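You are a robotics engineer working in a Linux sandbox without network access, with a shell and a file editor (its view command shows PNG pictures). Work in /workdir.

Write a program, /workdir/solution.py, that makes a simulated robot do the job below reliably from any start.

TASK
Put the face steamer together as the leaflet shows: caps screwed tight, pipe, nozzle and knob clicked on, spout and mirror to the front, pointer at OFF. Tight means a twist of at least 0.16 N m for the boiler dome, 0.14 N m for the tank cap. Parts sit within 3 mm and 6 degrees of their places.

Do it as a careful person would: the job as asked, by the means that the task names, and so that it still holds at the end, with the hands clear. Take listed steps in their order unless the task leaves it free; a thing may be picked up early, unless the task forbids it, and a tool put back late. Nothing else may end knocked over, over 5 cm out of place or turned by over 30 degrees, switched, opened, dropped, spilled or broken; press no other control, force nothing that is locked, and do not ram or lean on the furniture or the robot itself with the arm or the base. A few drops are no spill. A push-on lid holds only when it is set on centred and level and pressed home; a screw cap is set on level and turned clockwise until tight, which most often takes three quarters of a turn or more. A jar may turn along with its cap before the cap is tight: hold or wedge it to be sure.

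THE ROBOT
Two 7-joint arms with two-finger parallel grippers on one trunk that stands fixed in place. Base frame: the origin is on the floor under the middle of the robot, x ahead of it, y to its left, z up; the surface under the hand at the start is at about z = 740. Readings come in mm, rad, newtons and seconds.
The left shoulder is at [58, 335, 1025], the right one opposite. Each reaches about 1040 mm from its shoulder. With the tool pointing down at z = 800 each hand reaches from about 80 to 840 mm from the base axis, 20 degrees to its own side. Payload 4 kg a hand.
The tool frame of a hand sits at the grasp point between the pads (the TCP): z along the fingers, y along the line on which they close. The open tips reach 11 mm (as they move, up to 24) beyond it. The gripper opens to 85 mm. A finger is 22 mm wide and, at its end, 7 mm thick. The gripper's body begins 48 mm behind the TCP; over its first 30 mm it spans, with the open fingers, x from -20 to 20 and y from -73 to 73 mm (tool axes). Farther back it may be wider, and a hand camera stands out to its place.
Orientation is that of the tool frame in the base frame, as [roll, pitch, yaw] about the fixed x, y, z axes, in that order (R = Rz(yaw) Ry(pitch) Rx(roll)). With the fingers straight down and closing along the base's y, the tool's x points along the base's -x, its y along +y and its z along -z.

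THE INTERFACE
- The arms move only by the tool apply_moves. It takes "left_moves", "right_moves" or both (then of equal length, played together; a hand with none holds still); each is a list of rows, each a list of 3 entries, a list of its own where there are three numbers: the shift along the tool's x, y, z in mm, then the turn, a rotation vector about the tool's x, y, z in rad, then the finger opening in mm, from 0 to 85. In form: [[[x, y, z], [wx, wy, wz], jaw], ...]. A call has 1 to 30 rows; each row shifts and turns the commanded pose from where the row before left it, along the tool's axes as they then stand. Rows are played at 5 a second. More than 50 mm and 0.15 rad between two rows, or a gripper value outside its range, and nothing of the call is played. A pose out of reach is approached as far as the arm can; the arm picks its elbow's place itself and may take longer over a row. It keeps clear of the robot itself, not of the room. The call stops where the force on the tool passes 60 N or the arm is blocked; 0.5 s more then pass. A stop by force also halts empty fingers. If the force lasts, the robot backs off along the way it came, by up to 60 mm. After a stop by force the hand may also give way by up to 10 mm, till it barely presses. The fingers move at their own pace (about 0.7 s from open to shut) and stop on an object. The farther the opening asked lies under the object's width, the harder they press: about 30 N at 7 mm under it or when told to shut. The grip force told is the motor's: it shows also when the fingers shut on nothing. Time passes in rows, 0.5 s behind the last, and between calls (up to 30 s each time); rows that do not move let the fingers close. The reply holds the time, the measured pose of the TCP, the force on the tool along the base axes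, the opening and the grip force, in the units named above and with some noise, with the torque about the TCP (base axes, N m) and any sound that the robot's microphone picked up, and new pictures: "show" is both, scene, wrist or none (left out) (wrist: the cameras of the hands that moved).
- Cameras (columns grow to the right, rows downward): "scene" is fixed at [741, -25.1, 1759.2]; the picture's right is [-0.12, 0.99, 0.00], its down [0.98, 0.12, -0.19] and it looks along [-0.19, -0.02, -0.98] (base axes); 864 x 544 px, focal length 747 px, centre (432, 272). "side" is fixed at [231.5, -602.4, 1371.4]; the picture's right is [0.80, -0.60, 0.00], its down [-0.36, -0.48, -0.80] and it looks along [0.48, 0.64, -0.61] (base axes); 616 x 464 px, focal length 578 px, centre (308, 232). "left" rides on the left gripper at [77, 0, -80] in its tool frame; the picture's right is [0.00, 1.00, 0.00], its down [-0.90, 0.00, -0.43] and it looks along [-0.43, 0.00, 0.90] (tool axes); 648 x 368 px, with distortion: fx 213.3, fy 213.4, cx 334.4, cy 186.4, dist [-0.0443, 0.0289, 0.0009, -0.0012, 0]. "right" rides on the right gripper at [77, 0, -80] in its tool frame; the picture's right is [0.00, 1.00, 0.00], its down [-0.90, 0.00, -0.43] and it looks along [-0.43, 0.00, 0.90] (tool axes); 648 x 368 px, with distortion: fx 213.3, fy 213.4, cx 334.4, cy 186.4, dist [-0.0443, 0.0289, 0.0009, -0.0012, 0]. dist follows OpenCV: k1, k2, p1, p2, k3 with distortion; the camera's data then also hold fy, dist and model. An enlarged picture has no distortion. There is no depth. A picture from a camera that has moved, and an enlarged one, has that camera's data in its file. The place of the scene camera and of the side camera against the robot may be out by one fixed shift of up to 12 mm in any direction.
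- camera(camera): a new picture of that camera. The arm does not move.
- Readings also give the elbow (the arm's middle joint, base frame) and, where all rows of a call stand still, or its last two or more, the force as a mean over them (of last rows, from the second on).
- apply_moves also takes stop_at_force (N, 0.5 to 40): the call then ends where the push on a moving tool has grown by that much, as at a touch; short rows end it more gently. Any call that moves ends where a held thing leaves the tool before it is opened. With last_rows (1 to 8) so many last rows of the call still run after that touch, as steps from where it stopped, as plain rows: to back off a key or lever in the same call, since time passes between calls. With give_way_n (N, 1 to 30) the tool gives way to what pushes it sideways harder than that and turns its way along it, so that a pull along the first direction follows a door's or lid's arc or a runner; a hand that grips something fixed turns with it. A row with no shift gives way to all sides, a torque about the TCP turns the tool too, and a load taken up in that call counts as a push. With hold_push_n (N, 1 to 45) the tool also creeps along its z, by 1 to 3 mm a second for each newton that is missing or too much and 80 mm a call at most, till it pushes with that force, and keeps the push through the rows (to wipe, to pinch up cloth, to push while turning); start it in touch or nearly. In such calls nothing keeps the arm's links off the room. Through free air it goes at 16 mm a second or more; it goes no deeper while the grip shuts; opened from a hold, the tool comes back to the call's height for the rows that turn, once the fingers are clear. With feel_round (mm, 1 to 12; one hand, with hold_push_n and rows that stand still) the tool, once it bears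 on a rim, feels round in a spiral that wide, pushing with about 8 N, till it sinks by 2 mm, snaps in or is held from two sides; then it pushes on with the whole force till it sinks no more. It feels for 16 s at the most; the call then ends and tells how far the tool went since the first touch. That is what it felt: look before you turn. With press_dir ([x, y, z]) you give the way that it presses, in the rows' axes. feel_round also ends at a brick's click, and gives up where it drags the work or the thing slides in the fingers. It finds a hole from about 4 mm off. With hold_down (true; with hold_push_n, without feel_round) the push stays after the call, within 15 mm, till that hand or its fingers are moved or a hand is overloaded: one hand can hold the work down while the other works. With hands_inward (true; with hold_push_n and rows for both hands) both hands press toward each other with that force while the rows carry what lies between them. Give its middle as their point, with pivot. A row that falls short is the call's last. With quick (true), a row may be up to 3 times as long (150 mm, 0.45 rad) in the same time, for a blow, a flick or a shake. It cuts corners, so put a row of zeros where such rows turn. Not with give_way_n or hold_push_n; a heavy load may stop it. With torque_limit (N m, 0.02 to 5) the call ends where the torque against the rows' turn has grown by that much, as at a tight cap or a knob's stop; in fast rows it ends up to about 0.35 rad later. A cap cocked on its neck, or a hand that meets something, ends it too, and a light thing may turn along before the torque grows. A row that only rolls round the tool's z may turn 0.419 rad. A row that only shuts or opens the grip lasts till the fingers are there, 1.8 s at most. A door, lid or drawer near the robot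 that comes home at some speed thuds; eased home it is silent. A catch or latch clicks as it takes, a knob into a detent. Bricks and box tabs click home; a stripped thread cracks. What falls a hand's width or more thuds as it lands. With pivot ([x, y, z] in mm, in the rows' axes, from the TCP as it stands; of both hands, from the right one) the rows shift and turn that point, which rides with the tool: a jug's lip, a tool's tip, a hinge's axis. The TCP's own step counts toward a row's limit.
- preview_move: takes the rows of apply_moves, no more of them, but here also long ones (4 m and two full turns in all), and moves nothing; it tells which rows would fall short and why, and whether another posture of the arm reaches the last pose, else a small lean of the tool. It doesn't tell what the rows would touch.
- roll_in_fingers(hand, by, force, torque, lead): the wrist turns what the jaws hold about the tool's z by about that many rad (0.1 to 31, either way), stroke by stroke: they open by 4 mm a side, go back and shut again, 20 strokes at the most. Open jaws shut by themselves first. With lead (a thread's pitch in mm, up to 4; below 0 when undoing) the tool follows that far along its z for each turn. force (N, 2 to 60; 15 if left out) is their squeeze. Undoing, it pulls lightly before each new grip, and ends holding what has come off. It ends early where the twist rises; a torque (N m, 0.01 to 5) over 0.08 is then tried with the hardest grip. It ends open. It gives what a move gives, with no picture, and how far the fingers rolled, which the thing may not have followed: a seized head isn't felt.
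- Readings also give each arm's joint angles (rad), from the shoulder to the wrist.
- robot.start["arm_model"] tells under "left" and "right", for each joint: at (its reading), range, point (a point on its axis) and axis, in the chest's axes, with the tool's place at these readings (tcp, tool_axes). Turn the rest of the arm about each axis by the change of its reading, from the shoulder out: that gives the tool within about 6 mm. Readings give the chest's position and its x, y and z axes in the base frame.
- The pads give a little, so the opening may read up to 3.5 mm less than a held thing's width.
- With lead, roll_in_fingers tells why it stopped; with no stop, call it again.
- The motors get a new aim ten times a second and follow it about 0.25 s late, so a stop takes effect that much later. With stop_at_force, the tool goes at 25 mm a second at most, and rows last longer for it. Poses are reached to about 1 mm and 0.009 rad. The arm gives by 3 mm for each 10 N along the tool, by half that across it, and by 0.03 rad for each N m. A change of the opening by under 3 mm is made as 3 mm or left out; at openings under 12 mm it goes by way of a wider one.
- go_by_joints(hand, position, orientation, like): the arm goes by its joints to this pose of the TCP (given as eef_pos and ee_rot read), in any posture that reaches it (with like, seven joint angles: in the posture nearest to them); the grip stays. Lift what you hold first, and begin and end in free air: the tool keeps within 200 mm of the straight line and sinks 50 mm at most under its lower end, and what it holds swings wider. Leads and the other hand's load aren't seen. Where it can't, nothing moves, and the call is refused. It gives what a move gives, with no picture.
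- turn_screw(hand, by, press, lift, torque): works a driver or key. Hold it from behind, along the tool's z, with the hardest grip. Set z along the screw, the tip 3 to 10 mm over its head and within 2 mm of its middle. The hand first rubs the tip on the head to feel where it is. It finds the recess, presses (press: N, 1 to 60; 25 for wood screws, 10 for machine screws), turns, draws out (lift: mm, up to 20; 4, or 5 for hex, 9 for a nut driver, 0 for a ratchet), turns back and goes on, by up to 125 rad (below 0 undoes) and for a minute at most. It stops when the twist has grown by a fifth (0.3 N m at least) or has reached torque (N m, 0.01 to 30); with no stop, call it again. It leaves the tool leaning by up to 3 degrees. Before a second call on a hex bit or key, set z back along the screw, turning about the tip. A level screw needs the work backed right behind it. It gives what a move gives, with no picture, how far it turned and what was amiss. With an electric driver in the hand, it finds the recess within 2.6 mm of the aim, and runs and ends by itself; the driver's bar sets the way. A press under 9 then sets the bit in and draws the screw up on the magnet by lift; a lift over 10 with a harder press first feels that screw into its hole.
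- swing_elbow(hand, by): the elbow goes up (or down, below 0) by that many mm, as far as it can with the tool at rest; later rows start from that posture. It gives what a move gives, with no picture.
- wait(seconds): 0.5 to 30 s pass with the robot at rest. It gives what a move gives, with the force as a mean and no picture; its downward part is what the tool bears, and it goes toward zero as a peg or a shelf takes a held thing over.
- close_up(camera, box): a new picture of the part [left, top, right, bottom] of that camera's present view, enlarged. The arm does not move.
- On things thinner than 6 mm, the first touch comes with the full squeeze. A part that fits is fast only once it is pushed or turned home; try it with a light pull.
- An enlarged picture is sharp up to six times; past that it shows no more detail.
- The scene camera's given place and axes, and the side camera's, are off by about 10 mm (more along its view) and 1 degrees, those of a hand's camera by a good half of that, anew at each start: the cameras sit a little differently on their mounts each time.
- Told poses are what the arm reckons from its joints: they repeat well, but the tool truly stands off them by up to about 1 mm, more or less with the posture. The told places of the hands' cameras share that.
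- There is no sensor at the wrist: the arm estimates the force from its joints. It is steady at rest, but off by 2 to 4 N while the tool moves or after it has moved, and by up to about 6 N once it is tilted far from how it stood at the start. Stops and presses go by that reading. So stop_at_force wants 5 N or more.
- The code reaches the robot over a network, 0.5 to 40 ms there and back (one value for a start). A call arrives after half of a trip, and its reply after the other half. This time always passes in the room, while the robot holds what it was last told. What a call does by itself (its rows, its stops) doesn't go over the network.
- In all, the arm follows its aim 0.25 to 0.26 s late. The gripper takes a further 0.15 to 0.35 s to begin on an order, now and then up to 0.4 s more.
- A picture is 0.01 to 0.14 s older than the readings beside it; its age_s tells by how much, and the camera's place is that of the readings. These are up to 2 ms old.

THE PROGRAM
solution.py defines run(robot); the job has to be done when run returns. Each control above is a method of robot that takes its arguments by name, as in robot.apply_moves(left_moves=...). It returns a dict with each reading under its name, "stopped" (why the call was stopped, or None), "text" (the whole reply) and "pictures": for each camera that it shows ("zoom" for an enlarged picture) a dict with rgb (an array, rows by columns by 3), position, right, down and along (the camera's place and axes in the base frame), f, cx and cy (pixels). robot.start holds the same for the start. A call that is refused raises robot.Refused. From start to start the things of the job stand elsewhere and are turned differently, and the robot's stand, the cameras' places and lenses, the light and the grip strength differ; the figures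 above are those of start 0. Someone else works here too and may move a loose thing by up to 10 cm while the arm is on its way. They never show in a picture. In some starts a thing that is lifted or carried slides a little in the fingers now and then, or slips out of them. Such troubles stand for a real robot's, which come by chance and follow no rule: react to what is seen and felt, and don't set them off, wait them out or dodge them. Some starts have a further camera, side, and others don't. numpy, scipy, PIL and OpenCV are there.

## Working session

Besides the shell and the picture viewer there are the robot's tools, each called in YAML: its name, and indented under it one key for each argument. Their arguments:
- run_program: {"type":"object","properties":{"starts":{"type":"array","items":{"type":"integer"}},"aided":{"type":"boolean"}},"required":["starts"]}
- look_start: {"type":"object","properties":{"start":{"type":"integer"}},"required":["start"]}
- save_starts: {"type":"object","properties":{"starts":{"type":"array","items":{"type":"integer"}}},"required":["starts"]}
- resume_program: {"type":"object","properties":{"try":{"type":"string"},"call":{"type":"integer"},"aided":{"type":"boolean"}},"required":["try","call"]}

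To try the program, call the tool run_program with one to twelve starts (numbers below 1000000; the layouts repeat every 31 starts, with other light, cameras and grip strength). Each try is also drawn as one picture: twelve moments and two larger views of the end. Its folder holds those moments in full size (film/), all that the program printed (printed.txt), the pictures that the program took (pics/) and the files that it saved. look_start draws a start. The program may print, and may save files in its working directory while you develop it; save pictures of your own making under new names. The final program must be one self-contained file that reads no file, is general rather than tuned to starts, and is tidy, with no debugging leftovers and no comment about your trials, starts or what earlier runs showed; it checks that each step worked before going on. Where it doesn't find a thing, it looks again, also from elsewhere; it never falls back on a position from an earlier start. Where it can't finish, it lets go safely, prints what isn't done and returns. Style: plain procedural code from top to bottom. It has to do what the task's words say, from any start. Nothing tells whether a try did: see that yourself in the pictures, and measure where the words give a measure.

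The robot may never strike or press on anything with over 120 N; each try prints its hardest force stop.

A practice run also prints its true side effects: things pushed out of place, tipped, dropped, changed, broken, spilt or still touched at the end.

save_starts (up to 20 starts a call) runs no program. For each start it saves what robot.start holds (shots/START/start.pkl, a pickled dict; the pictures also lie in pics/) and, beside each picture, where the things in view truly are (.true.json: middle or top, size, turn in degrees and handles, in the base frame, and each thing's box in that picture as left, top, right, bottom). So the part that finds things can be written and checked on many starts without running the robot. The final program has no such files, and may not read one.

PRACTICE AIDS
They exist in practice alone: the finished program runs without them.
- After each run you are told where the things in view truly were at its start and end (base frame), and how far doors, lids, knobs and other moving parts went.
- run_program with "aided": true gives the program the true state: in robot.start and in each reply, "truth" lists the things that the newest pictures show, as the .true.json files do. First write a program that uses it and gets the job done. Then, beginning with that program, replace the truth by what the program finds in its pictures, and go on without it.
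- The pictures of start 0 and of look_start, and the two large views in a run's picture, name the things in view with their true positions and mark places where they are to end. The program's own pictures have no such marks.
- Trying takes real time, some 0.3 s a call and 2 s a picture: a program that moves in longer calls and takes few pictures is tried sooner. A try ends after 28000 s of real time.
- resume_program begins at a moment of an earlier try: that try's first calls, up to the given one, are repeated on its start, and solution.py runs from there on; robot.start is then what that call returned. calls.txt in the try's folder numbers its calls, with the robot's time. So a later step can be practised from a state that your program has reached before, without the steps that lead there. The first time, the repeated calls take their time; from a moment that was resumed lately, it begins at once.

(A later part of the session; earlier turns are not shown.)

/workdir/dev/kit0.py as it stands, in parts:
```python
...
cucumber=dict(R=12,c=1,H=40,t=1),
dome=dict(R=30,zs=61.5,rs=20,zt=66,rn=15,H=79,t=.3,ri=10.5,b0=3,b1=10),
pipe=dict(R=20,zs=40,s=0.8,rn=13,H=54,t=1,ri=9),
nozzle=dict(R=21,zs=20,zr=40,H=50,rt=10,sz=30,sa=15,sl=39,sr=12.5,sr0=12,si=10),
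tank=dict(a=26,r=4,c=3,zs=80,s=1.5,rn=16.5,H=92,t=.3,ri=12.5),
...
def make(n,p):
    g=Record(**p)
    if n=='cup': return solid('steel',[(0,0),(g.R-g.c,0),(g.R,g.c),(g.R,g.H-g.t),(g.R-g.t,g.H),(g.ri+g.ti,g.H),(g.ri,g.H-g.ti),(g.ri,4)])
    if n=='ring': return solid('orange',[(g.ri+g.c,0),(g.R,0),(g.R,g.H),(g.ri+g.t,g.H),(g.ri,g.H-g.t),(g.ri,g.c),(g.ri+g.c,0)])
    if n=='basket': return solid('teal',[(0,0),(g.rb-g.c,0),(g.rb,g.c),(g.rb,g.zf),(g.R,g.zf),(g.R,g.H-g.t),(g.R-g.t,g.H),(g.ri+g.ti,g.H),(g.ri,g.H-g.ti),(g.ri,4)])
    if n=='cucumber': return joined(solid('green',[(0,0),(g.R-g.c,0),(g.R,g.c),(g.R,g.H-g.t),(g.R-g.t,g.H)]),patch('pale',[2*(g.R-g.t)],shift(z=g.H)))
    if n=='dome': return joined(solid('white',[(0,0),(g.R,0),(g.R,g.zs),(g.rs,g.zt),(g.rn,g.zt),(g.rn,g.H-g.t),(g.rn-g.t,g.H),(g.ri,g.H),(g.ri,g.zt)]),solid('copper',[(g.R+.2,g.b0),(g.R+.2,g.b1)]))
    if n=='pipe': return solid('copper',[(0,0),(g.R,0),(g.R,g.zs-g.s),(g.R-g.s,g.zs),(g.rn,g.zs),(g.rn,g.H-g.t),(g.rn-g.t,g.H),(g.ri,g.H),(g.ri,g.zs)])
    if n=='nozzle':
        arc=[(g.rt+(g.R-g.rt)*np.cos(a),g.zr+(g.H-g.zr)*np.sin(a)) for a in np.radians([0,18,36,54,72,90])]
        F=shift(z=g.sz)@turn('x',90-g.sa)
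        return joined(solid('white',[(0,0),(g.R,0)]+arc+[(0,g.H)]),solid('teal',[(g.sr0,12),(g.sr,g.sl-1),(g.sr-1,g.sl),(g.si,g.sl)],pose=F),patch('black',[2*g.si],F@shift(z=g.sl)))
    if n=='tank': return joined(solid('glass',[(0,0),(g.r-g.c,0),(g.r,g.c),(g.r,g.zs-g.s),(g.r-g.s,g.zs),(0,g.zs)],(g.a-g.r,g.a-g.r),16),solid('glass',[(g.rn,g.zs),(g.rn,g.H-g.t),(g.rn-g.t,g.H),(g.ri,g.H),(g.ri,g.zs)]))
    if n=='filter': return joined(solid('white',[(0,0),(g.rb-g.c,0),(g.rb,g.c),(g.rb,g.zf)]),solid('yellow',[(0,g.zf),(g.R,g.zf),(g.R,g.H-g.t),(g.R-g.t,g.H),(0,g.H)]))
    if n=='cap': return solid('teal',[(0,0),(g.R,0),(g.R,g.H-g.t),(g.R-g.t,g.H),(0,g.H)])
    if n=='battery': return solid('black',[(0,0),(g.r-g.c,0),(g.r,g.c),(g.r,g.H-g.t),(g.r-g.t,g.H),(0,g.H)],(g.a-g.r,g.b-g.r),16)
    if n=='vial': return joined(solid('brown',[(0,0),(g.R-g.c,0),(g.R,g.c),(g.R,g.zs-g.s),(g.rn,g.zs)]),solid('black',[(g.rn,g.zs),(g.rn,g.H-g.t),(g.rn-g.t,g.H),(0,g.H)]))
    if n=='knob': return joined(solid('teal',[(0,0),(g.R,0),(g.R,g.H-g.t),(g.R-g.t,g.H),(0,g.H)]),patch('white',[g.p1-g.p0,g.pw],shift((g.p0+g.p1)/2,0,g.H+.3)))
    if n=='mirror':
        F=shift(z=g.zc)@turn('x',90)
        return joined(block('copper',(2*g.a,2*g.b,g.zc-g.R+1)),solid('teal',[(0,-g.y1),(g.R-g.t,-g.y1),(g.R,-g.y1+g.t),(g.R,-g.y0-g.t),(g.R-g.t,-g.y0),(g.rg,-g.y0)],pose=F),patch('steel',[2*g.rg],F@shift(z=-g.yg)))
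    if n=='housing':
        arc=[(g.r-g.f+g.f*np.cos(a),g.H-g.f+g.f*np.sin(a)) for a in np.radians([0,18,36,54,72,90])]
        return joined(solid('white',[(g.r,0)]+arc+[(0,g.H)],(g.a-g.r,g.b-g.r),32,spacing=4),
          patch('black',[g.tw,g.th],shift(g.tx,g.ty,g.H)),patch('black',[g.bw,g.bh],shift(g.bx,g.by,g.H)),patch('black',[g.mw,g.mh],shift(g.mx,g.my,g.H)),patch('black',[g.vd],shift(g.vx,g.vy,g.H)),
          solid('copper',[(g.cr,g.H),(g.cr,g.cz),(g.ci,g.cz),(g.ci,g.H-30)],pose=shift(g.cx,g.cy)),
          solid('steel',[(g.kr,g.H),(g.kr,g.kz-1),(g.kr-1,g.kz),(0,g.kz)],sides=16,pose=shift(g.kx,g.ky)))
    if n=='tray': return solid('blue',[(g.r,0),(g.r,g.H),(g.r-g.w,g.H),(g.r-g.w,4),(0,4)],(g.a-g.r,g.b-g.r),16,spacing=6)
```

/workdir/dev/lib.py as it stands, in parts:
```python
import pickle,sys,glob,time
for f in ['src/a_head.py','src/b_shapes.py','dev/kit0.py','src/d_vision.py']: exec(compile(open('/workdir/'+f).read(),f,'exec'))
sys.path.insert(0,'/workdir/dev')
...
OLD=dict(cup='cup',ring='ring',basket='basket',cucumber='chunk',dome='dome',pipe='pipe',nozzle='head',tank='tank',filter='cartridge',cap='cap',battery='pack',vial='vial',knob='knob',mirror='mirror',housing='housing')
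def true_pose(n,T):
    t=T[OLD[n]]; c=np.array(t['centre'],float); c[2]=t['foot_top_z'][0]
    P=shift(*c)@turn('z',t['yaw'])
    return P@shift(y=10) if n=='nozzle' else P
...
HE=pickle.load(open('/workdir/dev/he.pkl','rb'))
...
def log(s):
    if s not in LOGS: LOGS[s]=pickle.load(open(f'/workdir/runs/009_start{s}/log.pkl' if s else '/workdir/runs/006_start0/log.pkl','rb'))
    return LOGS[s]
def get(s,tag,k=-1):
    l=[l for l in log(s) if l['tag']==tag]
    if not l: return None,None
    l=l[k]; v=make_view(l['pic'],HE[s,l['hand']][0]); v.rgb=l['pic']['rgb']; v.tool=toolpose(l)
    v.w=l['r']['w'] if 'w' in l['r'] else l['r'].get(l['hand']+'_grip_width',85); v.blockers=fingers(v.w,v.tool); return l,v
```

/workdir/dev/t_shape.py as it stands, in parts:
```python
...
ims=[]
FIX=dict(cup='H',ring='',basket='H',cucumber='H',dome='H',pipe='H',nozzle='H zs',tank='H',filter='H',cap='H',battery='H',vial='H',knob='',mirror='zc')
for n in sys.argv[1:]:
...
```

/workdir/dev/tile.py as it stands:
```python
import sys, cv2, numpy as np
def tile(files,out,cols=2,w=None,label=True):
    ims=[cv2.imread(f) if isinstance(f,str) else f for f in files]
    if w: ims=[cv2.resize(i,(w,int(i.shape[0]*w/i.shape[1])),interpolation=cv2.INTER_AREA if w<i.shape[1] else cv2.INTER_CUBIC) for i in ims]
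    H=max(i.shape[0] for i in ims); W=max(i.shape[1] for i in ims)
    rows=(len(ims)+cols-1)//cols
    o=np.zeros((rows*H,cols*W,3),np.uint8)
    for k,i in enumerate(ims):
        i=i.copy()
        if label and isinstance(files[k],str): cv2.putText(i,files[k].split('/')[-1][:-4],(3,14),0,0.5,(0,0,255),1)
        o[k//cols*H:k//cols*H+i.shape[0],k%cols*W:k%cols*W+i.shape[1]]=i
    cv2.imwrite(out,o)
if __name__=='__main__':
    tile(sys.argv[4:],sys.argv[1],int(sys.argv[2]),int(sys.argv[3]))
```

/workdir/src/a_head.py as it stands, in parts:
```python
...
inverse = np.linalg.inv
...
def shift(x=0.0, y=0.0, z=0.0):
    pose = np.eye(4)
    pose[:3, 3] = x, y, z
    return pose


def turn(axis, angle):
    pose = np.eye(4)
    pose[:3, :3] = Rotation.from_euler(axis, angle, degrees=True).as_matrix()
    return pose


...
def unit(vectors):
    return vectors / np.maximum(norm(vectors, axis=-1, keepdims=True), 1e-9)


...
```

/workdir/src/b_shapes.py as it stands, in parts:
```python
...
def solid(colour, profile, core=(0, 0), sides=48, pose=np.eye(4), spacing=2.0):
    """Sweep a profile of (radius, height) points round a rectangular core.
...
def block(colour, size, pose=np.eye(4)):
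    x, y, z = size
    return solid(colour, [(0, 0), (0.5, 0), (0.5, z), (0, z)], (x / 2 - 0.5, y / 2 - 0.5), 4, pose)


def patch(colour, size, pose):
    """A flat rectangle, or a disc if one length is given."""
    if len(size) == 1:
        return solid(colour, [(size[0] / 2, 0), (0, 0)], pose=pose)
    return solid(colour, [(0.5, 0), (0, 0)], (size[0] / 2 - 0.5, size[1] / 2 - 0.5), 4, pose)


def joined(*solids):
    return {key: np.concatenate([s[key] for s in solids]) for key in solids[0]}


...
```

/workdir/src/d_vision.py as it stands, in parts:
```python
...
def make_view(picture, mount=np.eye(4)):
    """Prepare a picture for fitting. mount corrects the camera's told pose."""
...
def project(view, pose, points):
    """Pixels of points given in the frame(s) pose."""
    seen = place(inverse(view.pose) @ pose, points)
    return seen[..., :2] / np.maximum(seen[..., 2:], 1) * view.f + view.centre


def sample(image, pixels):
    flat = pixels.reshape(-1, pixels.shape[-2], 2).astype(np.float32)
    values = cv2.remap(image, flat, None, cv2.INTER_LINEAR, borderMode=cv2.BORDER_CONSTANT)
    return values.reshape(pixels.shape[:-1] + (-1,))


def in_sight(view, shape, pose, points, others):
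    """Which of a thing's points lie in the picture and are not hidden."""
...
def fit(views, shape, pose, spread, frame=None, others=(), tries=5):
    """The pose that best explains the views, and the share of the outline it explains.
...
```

View /workdir/dev/t1.png

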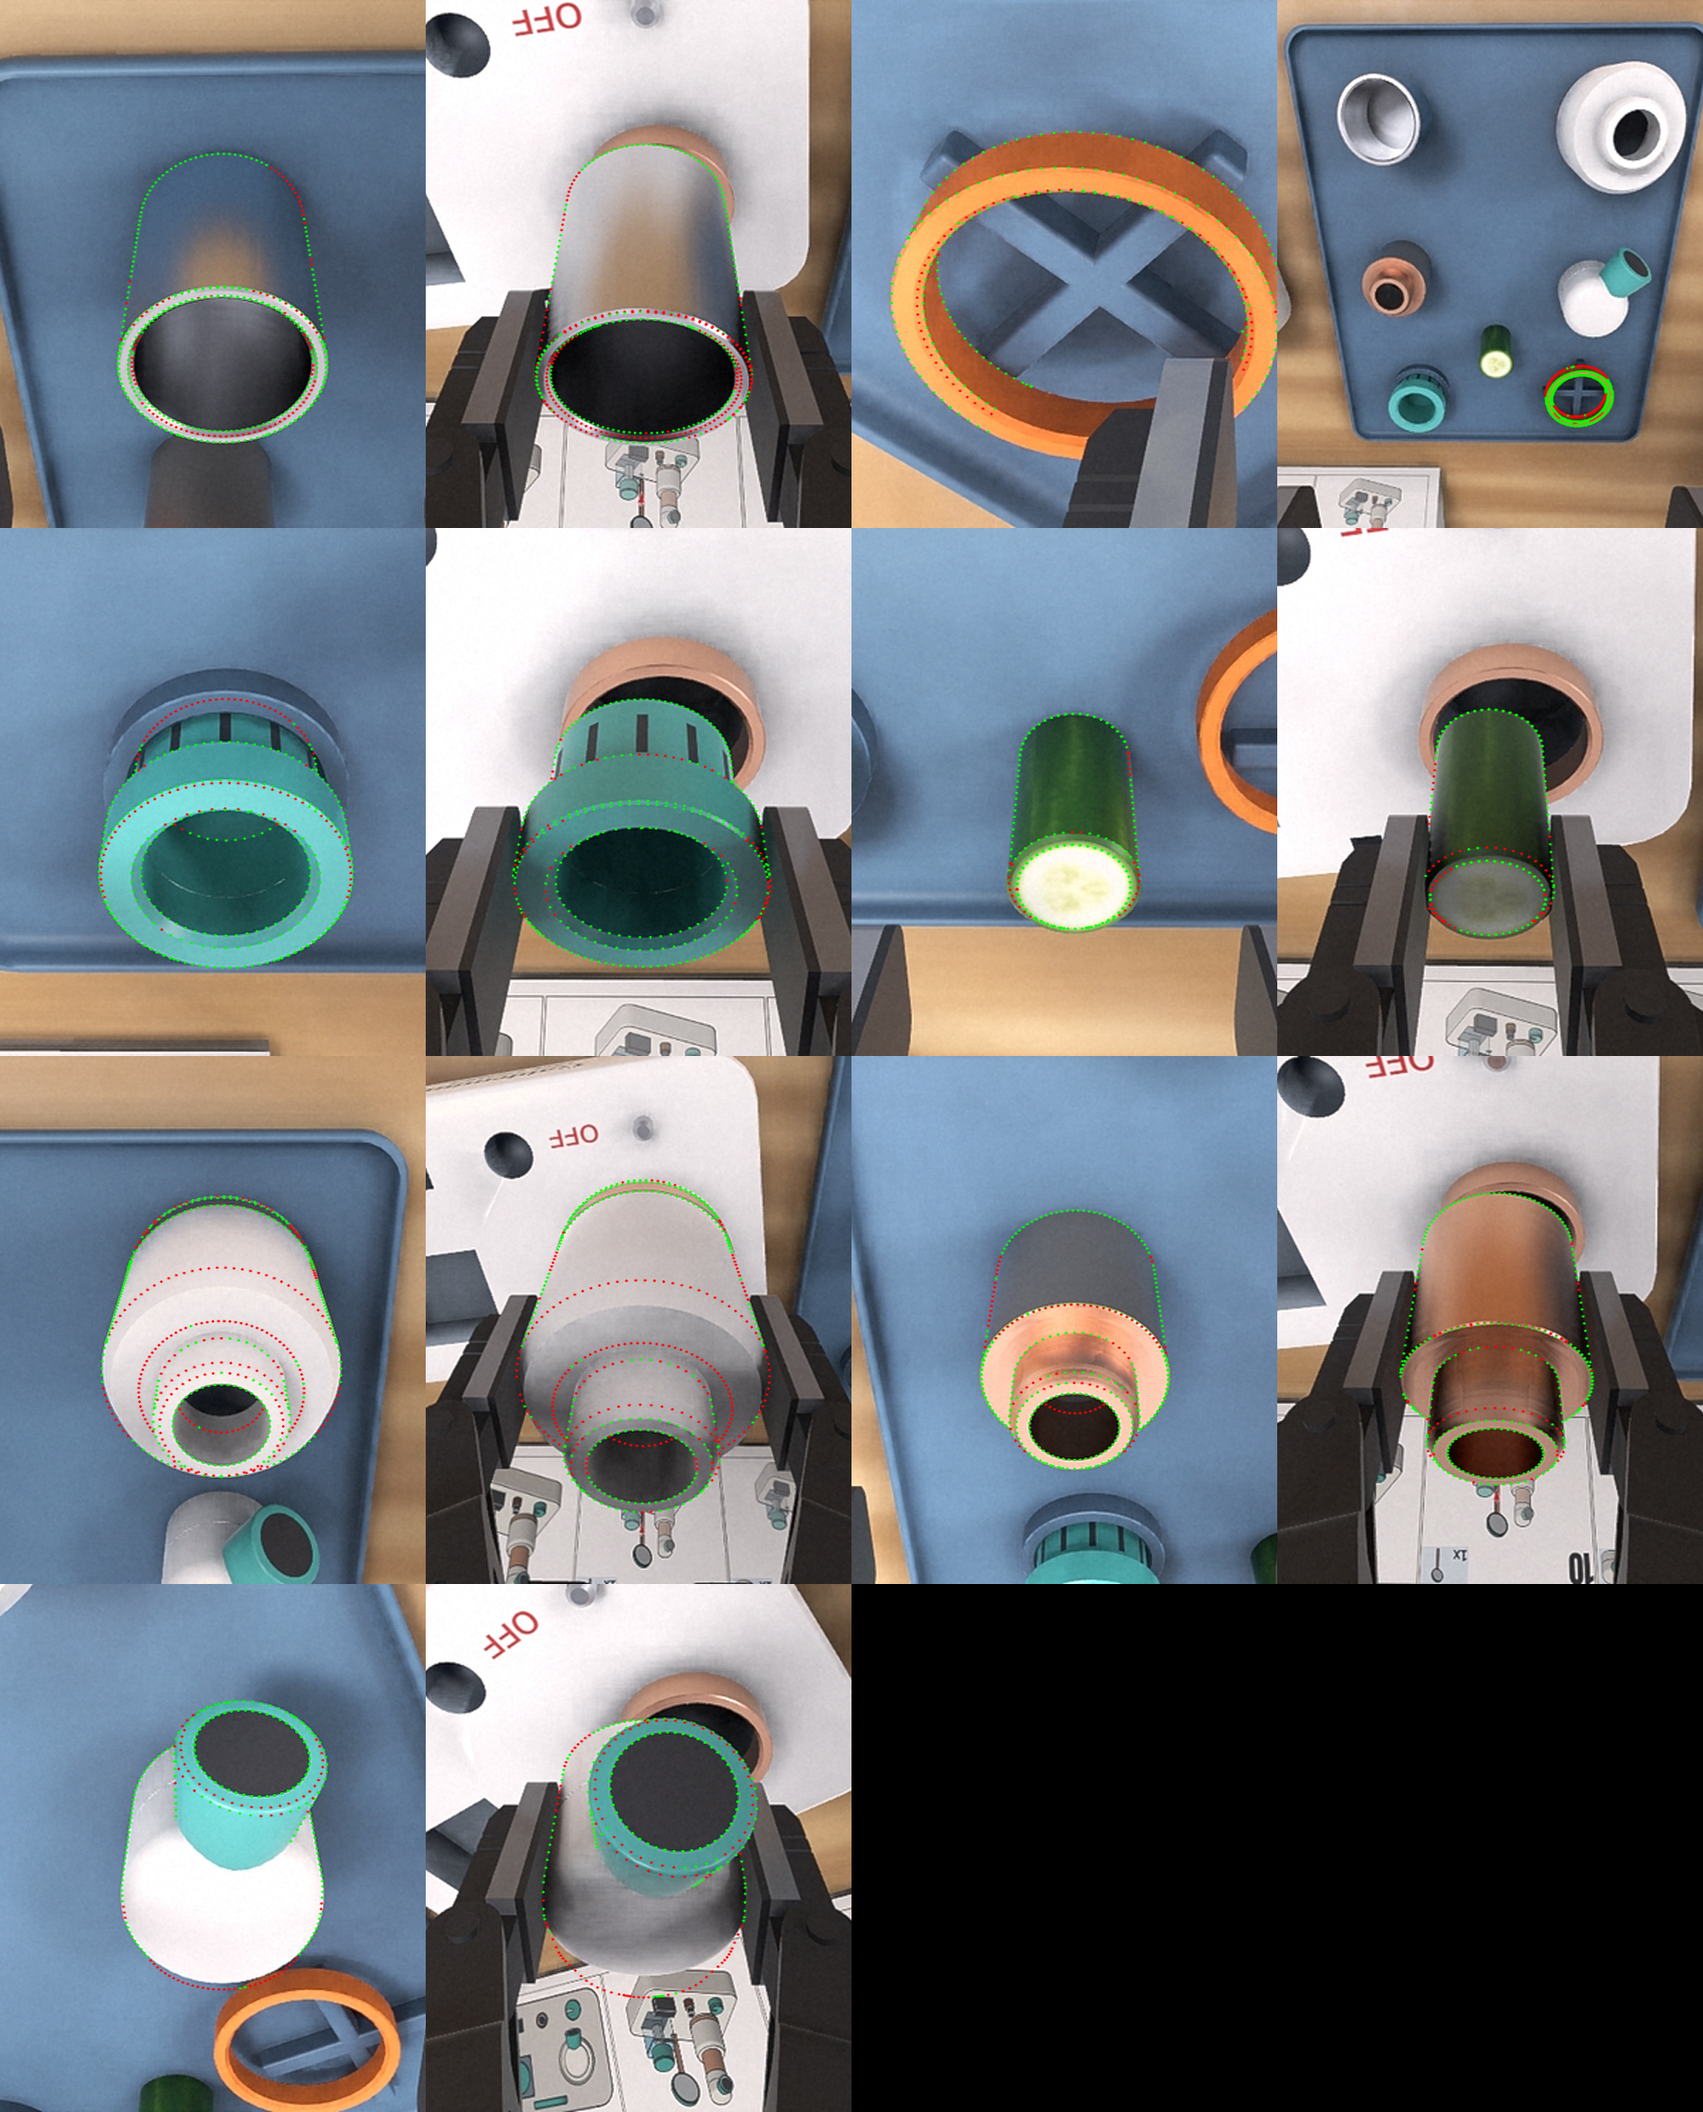

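```bash
cd /workdir; python3 - <<'E'
s=open('dev/kit0.py').read()
s=s.replace("dome=dict(R=30,zs=61.5,rs=20,zt=66,rn=15,H=79,t=.3,ri=10.5,","dome=dict(R=30,zs=58,rs=27,zt=62,zn=65,rn=15.4,H=79,t=1.5,ri=10.8,").replace("(g.rs,g.zt),(g.rn,g.zt),(g.rn,g.H-g.t),(g.rn-g.t,g.H),(g.ri,g.H),(g.ri,g.zt)]","(g.rs,g.zt),(g.rn,g.zn),(g.rn,g.H-g.t),(g.rn-g.t,g.H),(g.ri,g.H),(g.ri,g.zn-3)]").replace("b0=3,b1=10)","b0=3,b1=10,)")
s=s.replace("nozzle=dict(R=21,zs=20,zr=40,H=50,rt=10,sz=30,sa=15,sl=39,sr=12.5,sr0=12,si=10)","nozzle=dict(R=21,zs=20,zr=34,H=42,rt=8,sz=24.7,sa=18,sl=38.85,sr=13.9,sr0=11,si=10.5)")
open('dev/kit0.py','w').write(s)
E
sed -i "s/nozzle='H zs'/nozzle='zs'/" dev/t_shape.py
export OMP_NUM_THREADS=1 OPENBLAS_NUM_THREADS=1; time python3 dev/t_shape.py dome nozzle tank filter cap battery vial knob mirror| awk 'NR%3==0'; python3 -c "
import cv2;i=cv2.imread('/workdir/dev/t1.png');cv2.imwrite('/workdir/dev/t1.png',cv2.resize(i,None,fx=.75,fy=.75,interpolation=cv2.INTER_AREA))"
```

```text
dome q 0.63 R=29.98(0.04) zs=56.05(0.20) rs=27.04(0.04) zt=62.95(0.07) zn=62.11(0.13) rn=15.39(0.04) t=1.47(0.07) ri=10.85(0.03) b0=3.40(0.25) b1=10.89(0.20)
nozzle q 0.79 R=21.04(0.04) zr=33.76(0.24) H=43.06(0.37) rt=7.82(1.08) sz=24.84(0.27) sa=17.96(0.18) sl=38.93(0.17) sr=13.91(0.05) sr0=10.92(0.10) si=10.48(0.04)
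tank q 0.58 a=25.61(0.03) r=5.28(0.13) c=2.64(0.26) zs=80.07(0.05) s=0.05(0.05) rn=16.77(0.03) t=-0.07(0.02) ri=12.63(0.04)
filter q 0.70 rb=10.95(0.03) c=2.61(0.23) zf=60.90(0.08) R=15.43(0.03) t=-0.01(0.03)
cap q 0.61 R=22.16(0.02) t=1.53(0.03)
battery q 0.76 a=22.66(0.04) b=8.84(0.06) r=1.37(0.20) c=1.66(0.17) t=1.21(0.06)
vial q 0.59 R=9.70(0.03) c=0.96(0.18) zs=35.40(0.10) s=1.57(0.13) rn=7.44(0.03) t=0.99(0.08)
knob q 0.65 R=13.95(0.02) H=17.56(0.06) t=1.61(0.05) p0=0.01(0.09) p1=12.66(0.09) pw=2.93(0.05)
mirror q 0.60 a=4.65(0.07) b=2.76(0.33) R=29.04(0.06) y0=-4.29(0.26) y1=5.09(0.28) t=1.00(0.08) rg=25.92(0.04) yg=-4.36(0.26)
real	0m42.164s
user	0m42.006s
sys	0m0.725s
```

View /workdir/dev/t1.png

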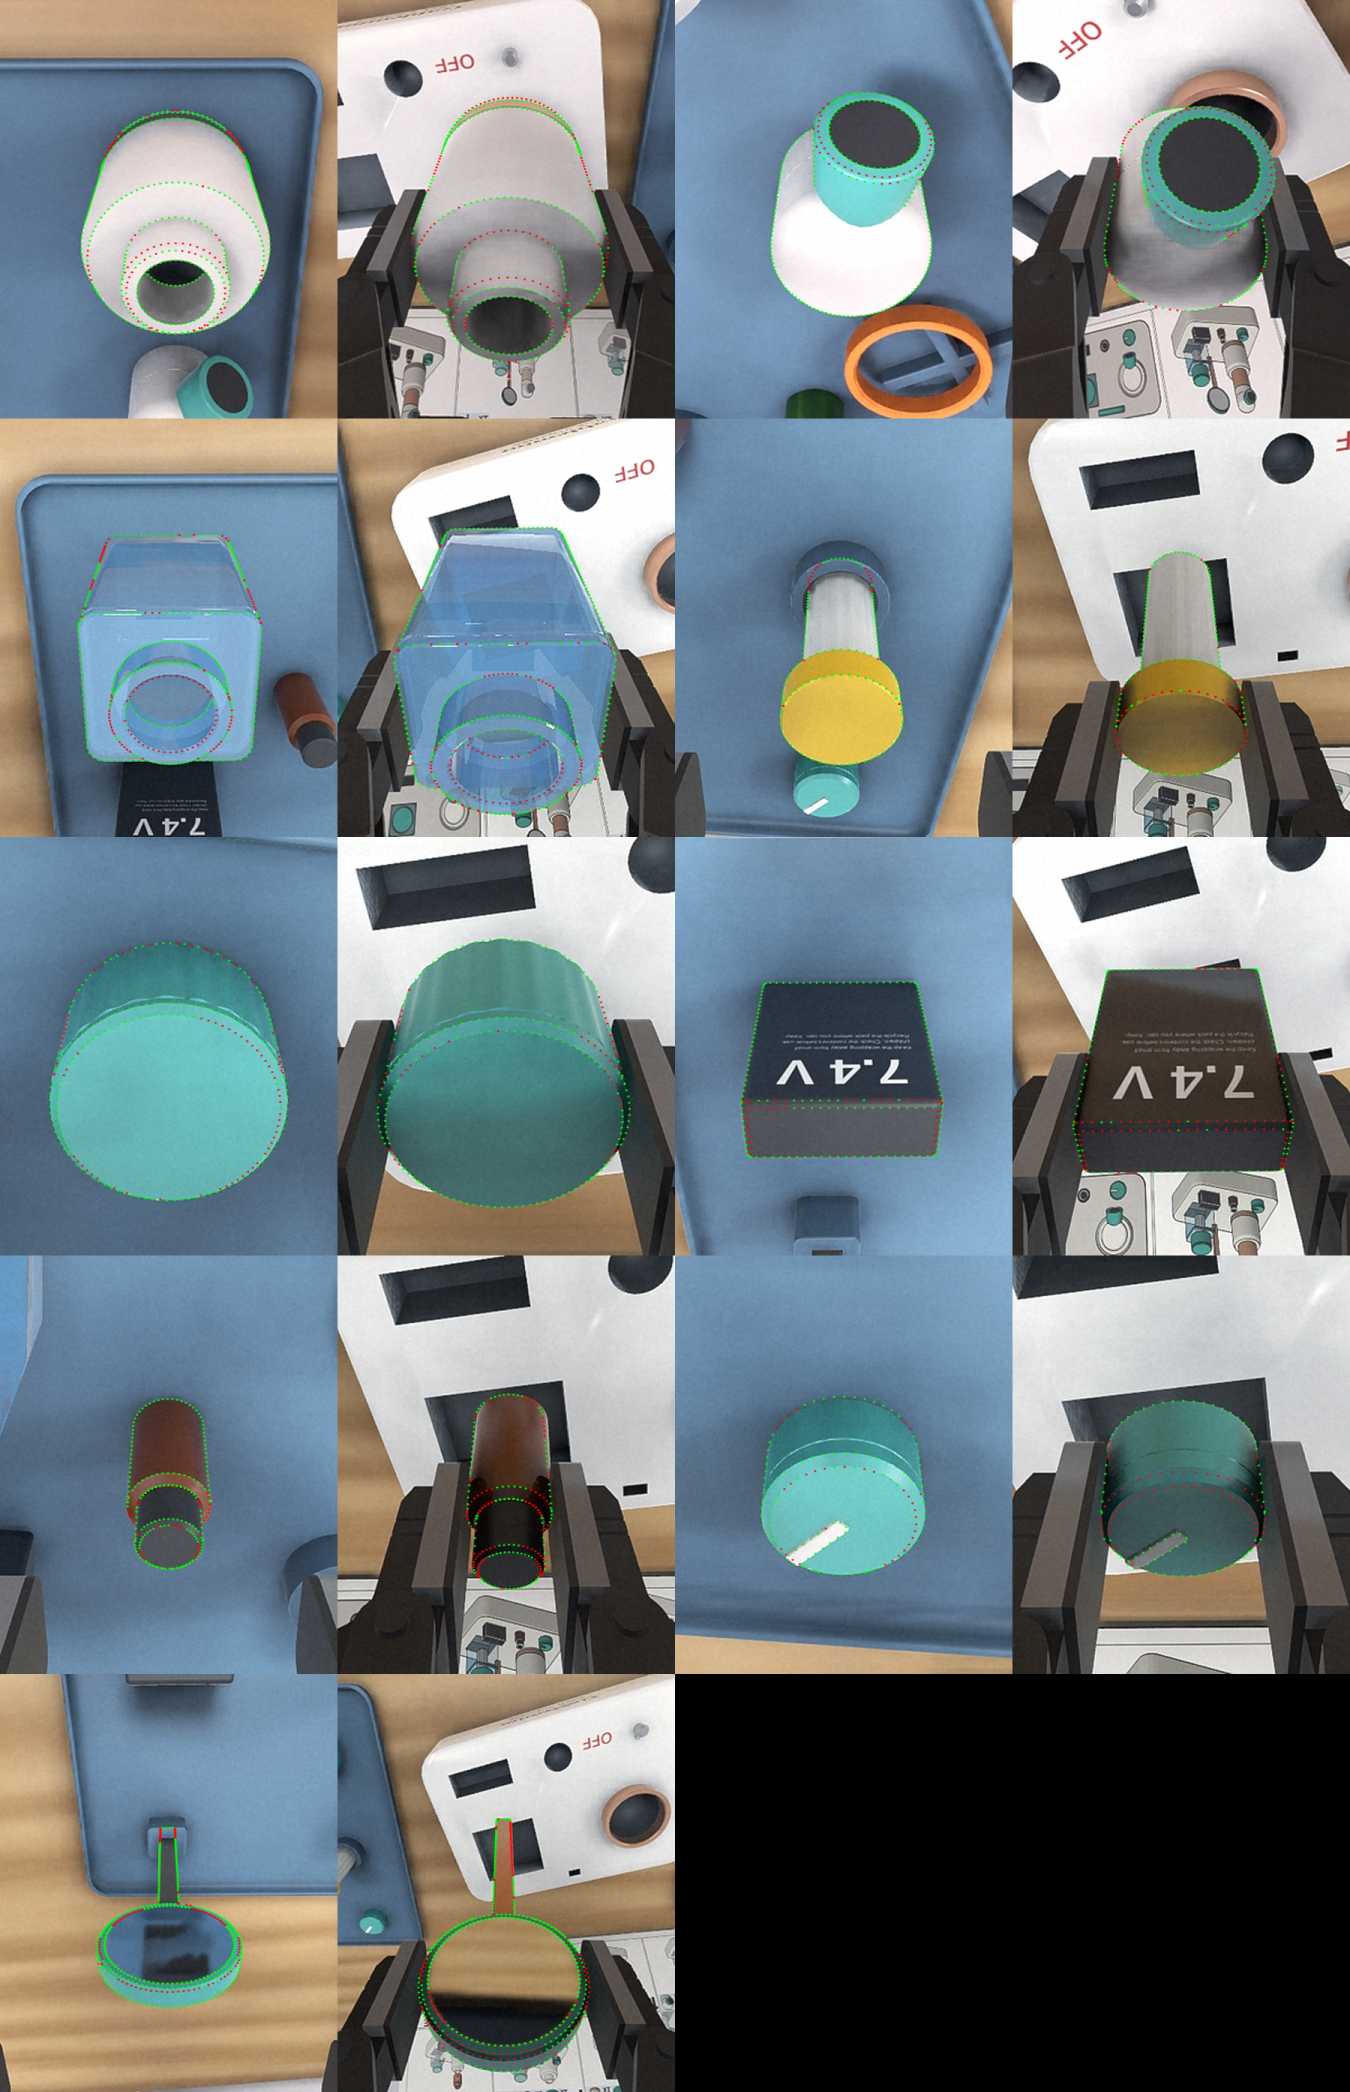

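```bash
cd /workdir; cat > src/c_kit.py <<'E'

# ---------------------------------------------------------------------------------- the kit

def rounded(r, z, dr, dz):
    """Profile points of a quarter ellipse from (r, z) to (r - dr, z + dz)."""
    return [(r - dr + dr * np.cos(a), z + dz * np.sin(a)) for a in np.linspace(0, np.pi / 2, 6)]


TABLE, TRAY_FLOOR, DECK = 740, 4, 52
TANK_AT, BOILER_AT, KNOB_AT = shift(55, 22), shift(-52, 15), shift(-58, -50)
VIAL_AT, BATTERY_AT, MIRROR_AT = shift(0, -46), shift(60, -46), shift(2, 60)
SPOUT = shift(z=24.8) @ turn('x', 72)
DISC = shift(z=125) @ turn('x', 90)

TRAY = solid('blue', [(14, 0), (14, 12), (10, 12), (10, TRAY_FLOOR), (0, TRAY_FLOOR)], (106, 131), 16, spacing=6)
HOUSING = joined(
    solid('white', [(22.4, 0)] + rounded(22.4, DECK - 4, 4, 4) + [(0, DECK)], (82.6, 52.6), 32, spacing=4),
    solid('copper', [(25.4, DECK), (25.4, 63.5), (21.6, 63.5), (21.6, 26)], pose=BOILER_AT),
    solid('steel', [(4, DECK), (4, 61), (3, 62), (0, 62)], sides=16, pose=KNOB_AT),
    *[patch('black', size, at @ shift(z=DECK)) for size, at in (
        ((52.8, 52.8), TANK_AT), ((46.8, 18.8), BATTERY_AT), ((10.6, 6.6), MIRROR_AT), ((20.4,), VIAL_AT))])
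SHAPES = dict(
    tank=joined(solid('glass', [(0, 0), (2.7, 0), (5.3, 2.6), (5.3, 80), (0, 80)], (20.3, 20.3), 16),
                solid('glass', [(16.8, 80), (16.8, 92), (12.6, 92), (12.6, 80)])),
    cup=solid('steel', [(0, 0), (18.8, 0), (20.85, 2), (20.85, 56), (18.8, 56), (18.1, 55.3), (18.1, 4)]),
    filter=joined(solid('white', [(0, 0), (9, 0), (11, 2), (11, 61)]),
                  solid('yellow', [(0, 61), (15.4, 61), (15.4, 71), (0, 71)])),
    ring=solid('orange', [(22.1, 0), (25.5, 0), (25.5, 8.1), (22.2, 8.1), (21.6, 7.5), (21.6, 0.5), (22.1, 0)]),
    basket=solid('teal', [(0, 0), (15.7, 0), (17.2, 1.5), (17.2, 20.5), (21, 20.5), (21, 30.9), (15.6, 30.9),
                          (14.1, 29.5), (14.1, 4)]),
    cucumber=joined(solid('green', [(0, 0), (11.7, 0), (11.7, 38.5), (10.2, 40)]), patch('pale', [20.3], shift(z=40))),
    cap=solid('teal', [(0, 0), (22.2, 0), (22.2, 26.5), (20.7, 28), (0, 28)]),
    dome=joined(solid('white', [(0, 0), (30, 0), (30, 56), (27, 62.8), (15.4, 62.8), (15.4, 77.5), (13.9, 79),
                                (10.85, 79), (10.85, 59)]), solid('copper', [(30.2, 3.4), (30.2, 10.9)])),
    knob=joined(solid('teal', [(0, 0), (14, 0), (14, 16), (12.4, 17.6), (0, 17.6)]),
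                patch('white', (12.7, 2.9), shift(6.3, 0, 17.9))),
    vial=joined(solid('brown', [(0, 0), (8.7, 0), (9.7, 1), (9.7, 33.8), (7.4, 35.4)]),
                solid('black', [(7.4, 35.4), (7.4, 47), (6.4, 48), (0, 48)])),
    battery=solid('black', [(0, 0), (0.1, 0), (1.5, 1.5), (1.5, 54.8), (0.3, 56), (0, 56)], (21.2, 7.35), 16),
    pipe=solid('copper', [(0, 0), (19.8, 0), (19.8, 39.9), (12.9, 39.9), (12.9, 52.5), (11.4, 54), (8.85, 54),
                          (8.85, 20)]),
    nozzle=joined(solid('white', [(0, 0), (21, 0)] + rounded(21, 33.8, 13.2, 9.3) + [(0, 43.1)]),
                  solid('teal', [(10.9, 12), (13.9, 37.9), (12.9, 38.9), (10.5, 38.9)], pose=SPOUT),
                  patch('black', [21], SPOUT @ shift(z=38.9))),
    mirror=joined(block('copper', (9.5, 5.6, 97)), patch('steel', [51.8], DISC @ shift(z=4.4)),
                  solid('teal', [(0, -5), (28, -5), (29, -4), (29, 3.3), (28, 4.3), (25.9, 4.3)], pose=DISC)))

E
sed -i "s#'dev/kit0.py',#'dev/kit0.py','src/c_kit.py',#" dev/lib.py
cat > dev/t_col.py <<'E'
exec(open('/workdir/dev/lib.py').read())
import matplotlib; matplotlib.use('Agg'); import matplotlib.pyplot as plt
def surf(v,sh,P):
    pts=sh['faces'].mean(1); to=unit((inverse(P)@v.pose)[:3,3]-pts); w=sh['area']*np.einsum('ij,ij->i',sh['normals'],to)
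    k=np.flatnonzero(w>0); k=k[in_sight(v,sh,P,pts[k],())]; return pts[k],w[k],sh['colours'][k]
D={}
for s in range(1,9):
  for h,k in(('left',0),('right',1)):
    l=[l for l in log(s) if l['tag']=='housing' and l['hand']==h][0]; v=make_view(l['pic'],HE[s,h][0])
    wb=np.median(sample(v.light,project(v,HE[s,h][1],np.array([[0,0,52],[0,30,52],[-10,-20,52],[40,-20,52],[-85,-20,52.]]))),0); wb/=wb[1]
    print(s,h,np.log(wb),end=';')
    for n in SHAPES:
      if (n in 'tank filter cap battery vial knob mirror')!=k: continue
      for tag in('overview',OLD[n]+' hover'):
        l,v=get(s,tag,k if tag=='overview' else -1)
        if l is None: continue
        P,q=fit([v],SHAPES[n],true_pose(n,l['r']['truth']),np.array([1,1,.3,0,0,1.]),tries=0)
        pts,w,c=surf(v,SHAPES[n],P); I=np.log(sample(v.light,project(v,P,pts))/wb+.01); med=np.log(np.median(v.light.mean(2))+.01)
        i=np.random.choice(len(w),25,p=w/w.sum())
        for j in i: D.setdefault(c[j]+' '+n,[]).append([I[j,0]-I[j,1],I[j,2]-I[j,1],I[j].mean()-med])
    l,v=get(s,'overview',k); I=np.log(v.light/wb+.01)[::25,::25].reshape(-1,3); med=np.log(np.median(v.light.mean(2))+.01)
    D.setdefault('bg',[]).extend(np.c_[I[:,0]-I[:,1],I[:,2]-I[:,1],I.mean(1)-med])
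print()
for k in sorted(D): a=np.array(D[k]); print(k,len(a),np.median(a,0),np.percentile(a,15,0),np.percentile(a,85,0))
a=np.array(D['bg']); 
for nm,m in(('tray',a[:,1]>.3),('wood',(a[:,1]<-.4)&(a[:,0]>.2))): print(nm,np.median(a[m],0),np.percentile(a[m],10,0),np.percentile(a[m],90,0))
E
export OMP_NUM_THREADS=1 OPENBLAS_NUM_THREADS=1; sed -i '/matplotlib/d' dev/t_col.py; python3 dev/t_col.py
```

```text
1 left [-0.03  0.    0.04];1 right [-0.07  0.   -0.01];2 left [-0.    0.    0.05];2 right [-0.    0.    0.04];3 left [-0.03  0.    0.1 ];3 right [0.04 0.   0.04];4 left [ 0.15  0.   -0.06];4 right [ 0.13  0.   -0.03];5 left [0.07 0.   0.02];5 right [0. 0. 0.];6 left [0.01 0.   0.08];6 right [-0.03  0.    0.09];7 left [ 0.07  0.   -0.07];7 right [ 0.04  0.   -0.  ];8 left [-0.01  0.    0.03];8 right [-0.04  0.    0.03];
bg 6240 [ 0.06 -0.07 -0.09] [-0.48 -0.66 -0.74] [0.48 0.4  0.51]
black battery 400 [-0.21  0.29 -1.52] [-0.37  0.13 -1.87] [-0.02  0.36 -1.21]
black nozzle 34 [-0.01  0.12 -1.55] [-0.16  0.07 -1.66] [ 0.03  0.17 -1.48]
black vial 189 [-0.03  0.13 -1.13] [-0.08  0.1  -1.78] [ 0.03  0.18 -0.91]
brown vial 211 [ 0.77 -0.18 -1.27] [ 0.18 -0.31 -1.91] [ 0.93  0.26 -0.87]
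copper dome 10 [-0.04  0.15 -0.8 ] [-0.15  0.13 -0.96] [ 0.    0.22 -0.49]
copper mirror 93 [-0.03  0.07 -1.65] [-0.09  0.02 -1.73] [ 0.04  0.12 -1.38]
copper pipe 400 [ 0.38 -0.22 -0.71] [-0.15 -0.44 -1.46] [0.72 0.19 0.36]
glass tank 400 [-0.72  0.52 -0.13] [-0.85  0.42 -0.43] [-0.52  0.6   0.16]
green cucumber 280 [-0.84 -0.69 -1.84] [-1.   -1.   -2.18] [-0.67 -0.32 -1.25]
orange ring 400 [ 1.16 -1.01 -0.48] [ 0.96 -1.27 -1.43] [ 1.33 -0.69  0.07]
pale cucumber 120 [-0.05 -0.42  1.02] [-0.07 -0.5   0.93] [-0.04 -0.33  1.14]
steel cup 400 [-0.05  0.12 -0.35] [-0.5   0.06 -0.93] [-0.01  0.44  0.97]
steel mirror 225 [-0.49  0.45 -1.14] [-0.67  0.12 -2.  ] [-0.06  0.51 -0.72]
teal basket 400 [-1.35 -0.03 -0.37] [-1.54 -0.07 -1.72] [-1.23  0.03  0.31]
teal cap 400 [-1.22 -0.03  0.38] [-1.34 -0.05 -0.37] [-1.13  0.02  0.51]
teal knob 384 [-1.28 -0.02  0.1 ] [-1.47 -0.06 -1.02] [-1.12  0.06  0.34]
teal mirror 82 [-1.24 -0.05 -0.33] [-1.32 -0.09 -0.8 ] [-0.89  0.04 -0.09]
teal nozzle 112 [-1.35 -0.04  0.05] [-1.48 -0.07 -0.2 ] [-1.12 -0.01  0.35]
white dome 390 [ 0. -0.  1.] [-0.03 -0.02  0.62] [0.03 0.02 1.23]
white filter 162 [-0.03  0.01  0.58] [-0.06 -0.01  0.3 ] [-0.01  0.03  0.76]
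white knob 16 [-0.04 -0.01  1.15] [-0.25 -0.02  0.98] [ 0.01 -0.01  1.19]
white nozzle 254 [-0.02  0.01  1.07] [-0.07 -0.01  0.51] [0.   0.07 1.18]
yellow filter 238 [ 0.34 -2.06  0.25] [ 0.28 -2.29 -0.03] [ 0.41 -1.85  0.4 ]
tray [-0.46  0.41 -0.47] [-0.53  0.36 -1.18] [-0.39  0.45 -0.08]
wood [ 0.45 -0.63  0.03] [ 0.36 -0.72 -0.51] [ 0.53 -0.52  0.41]
```

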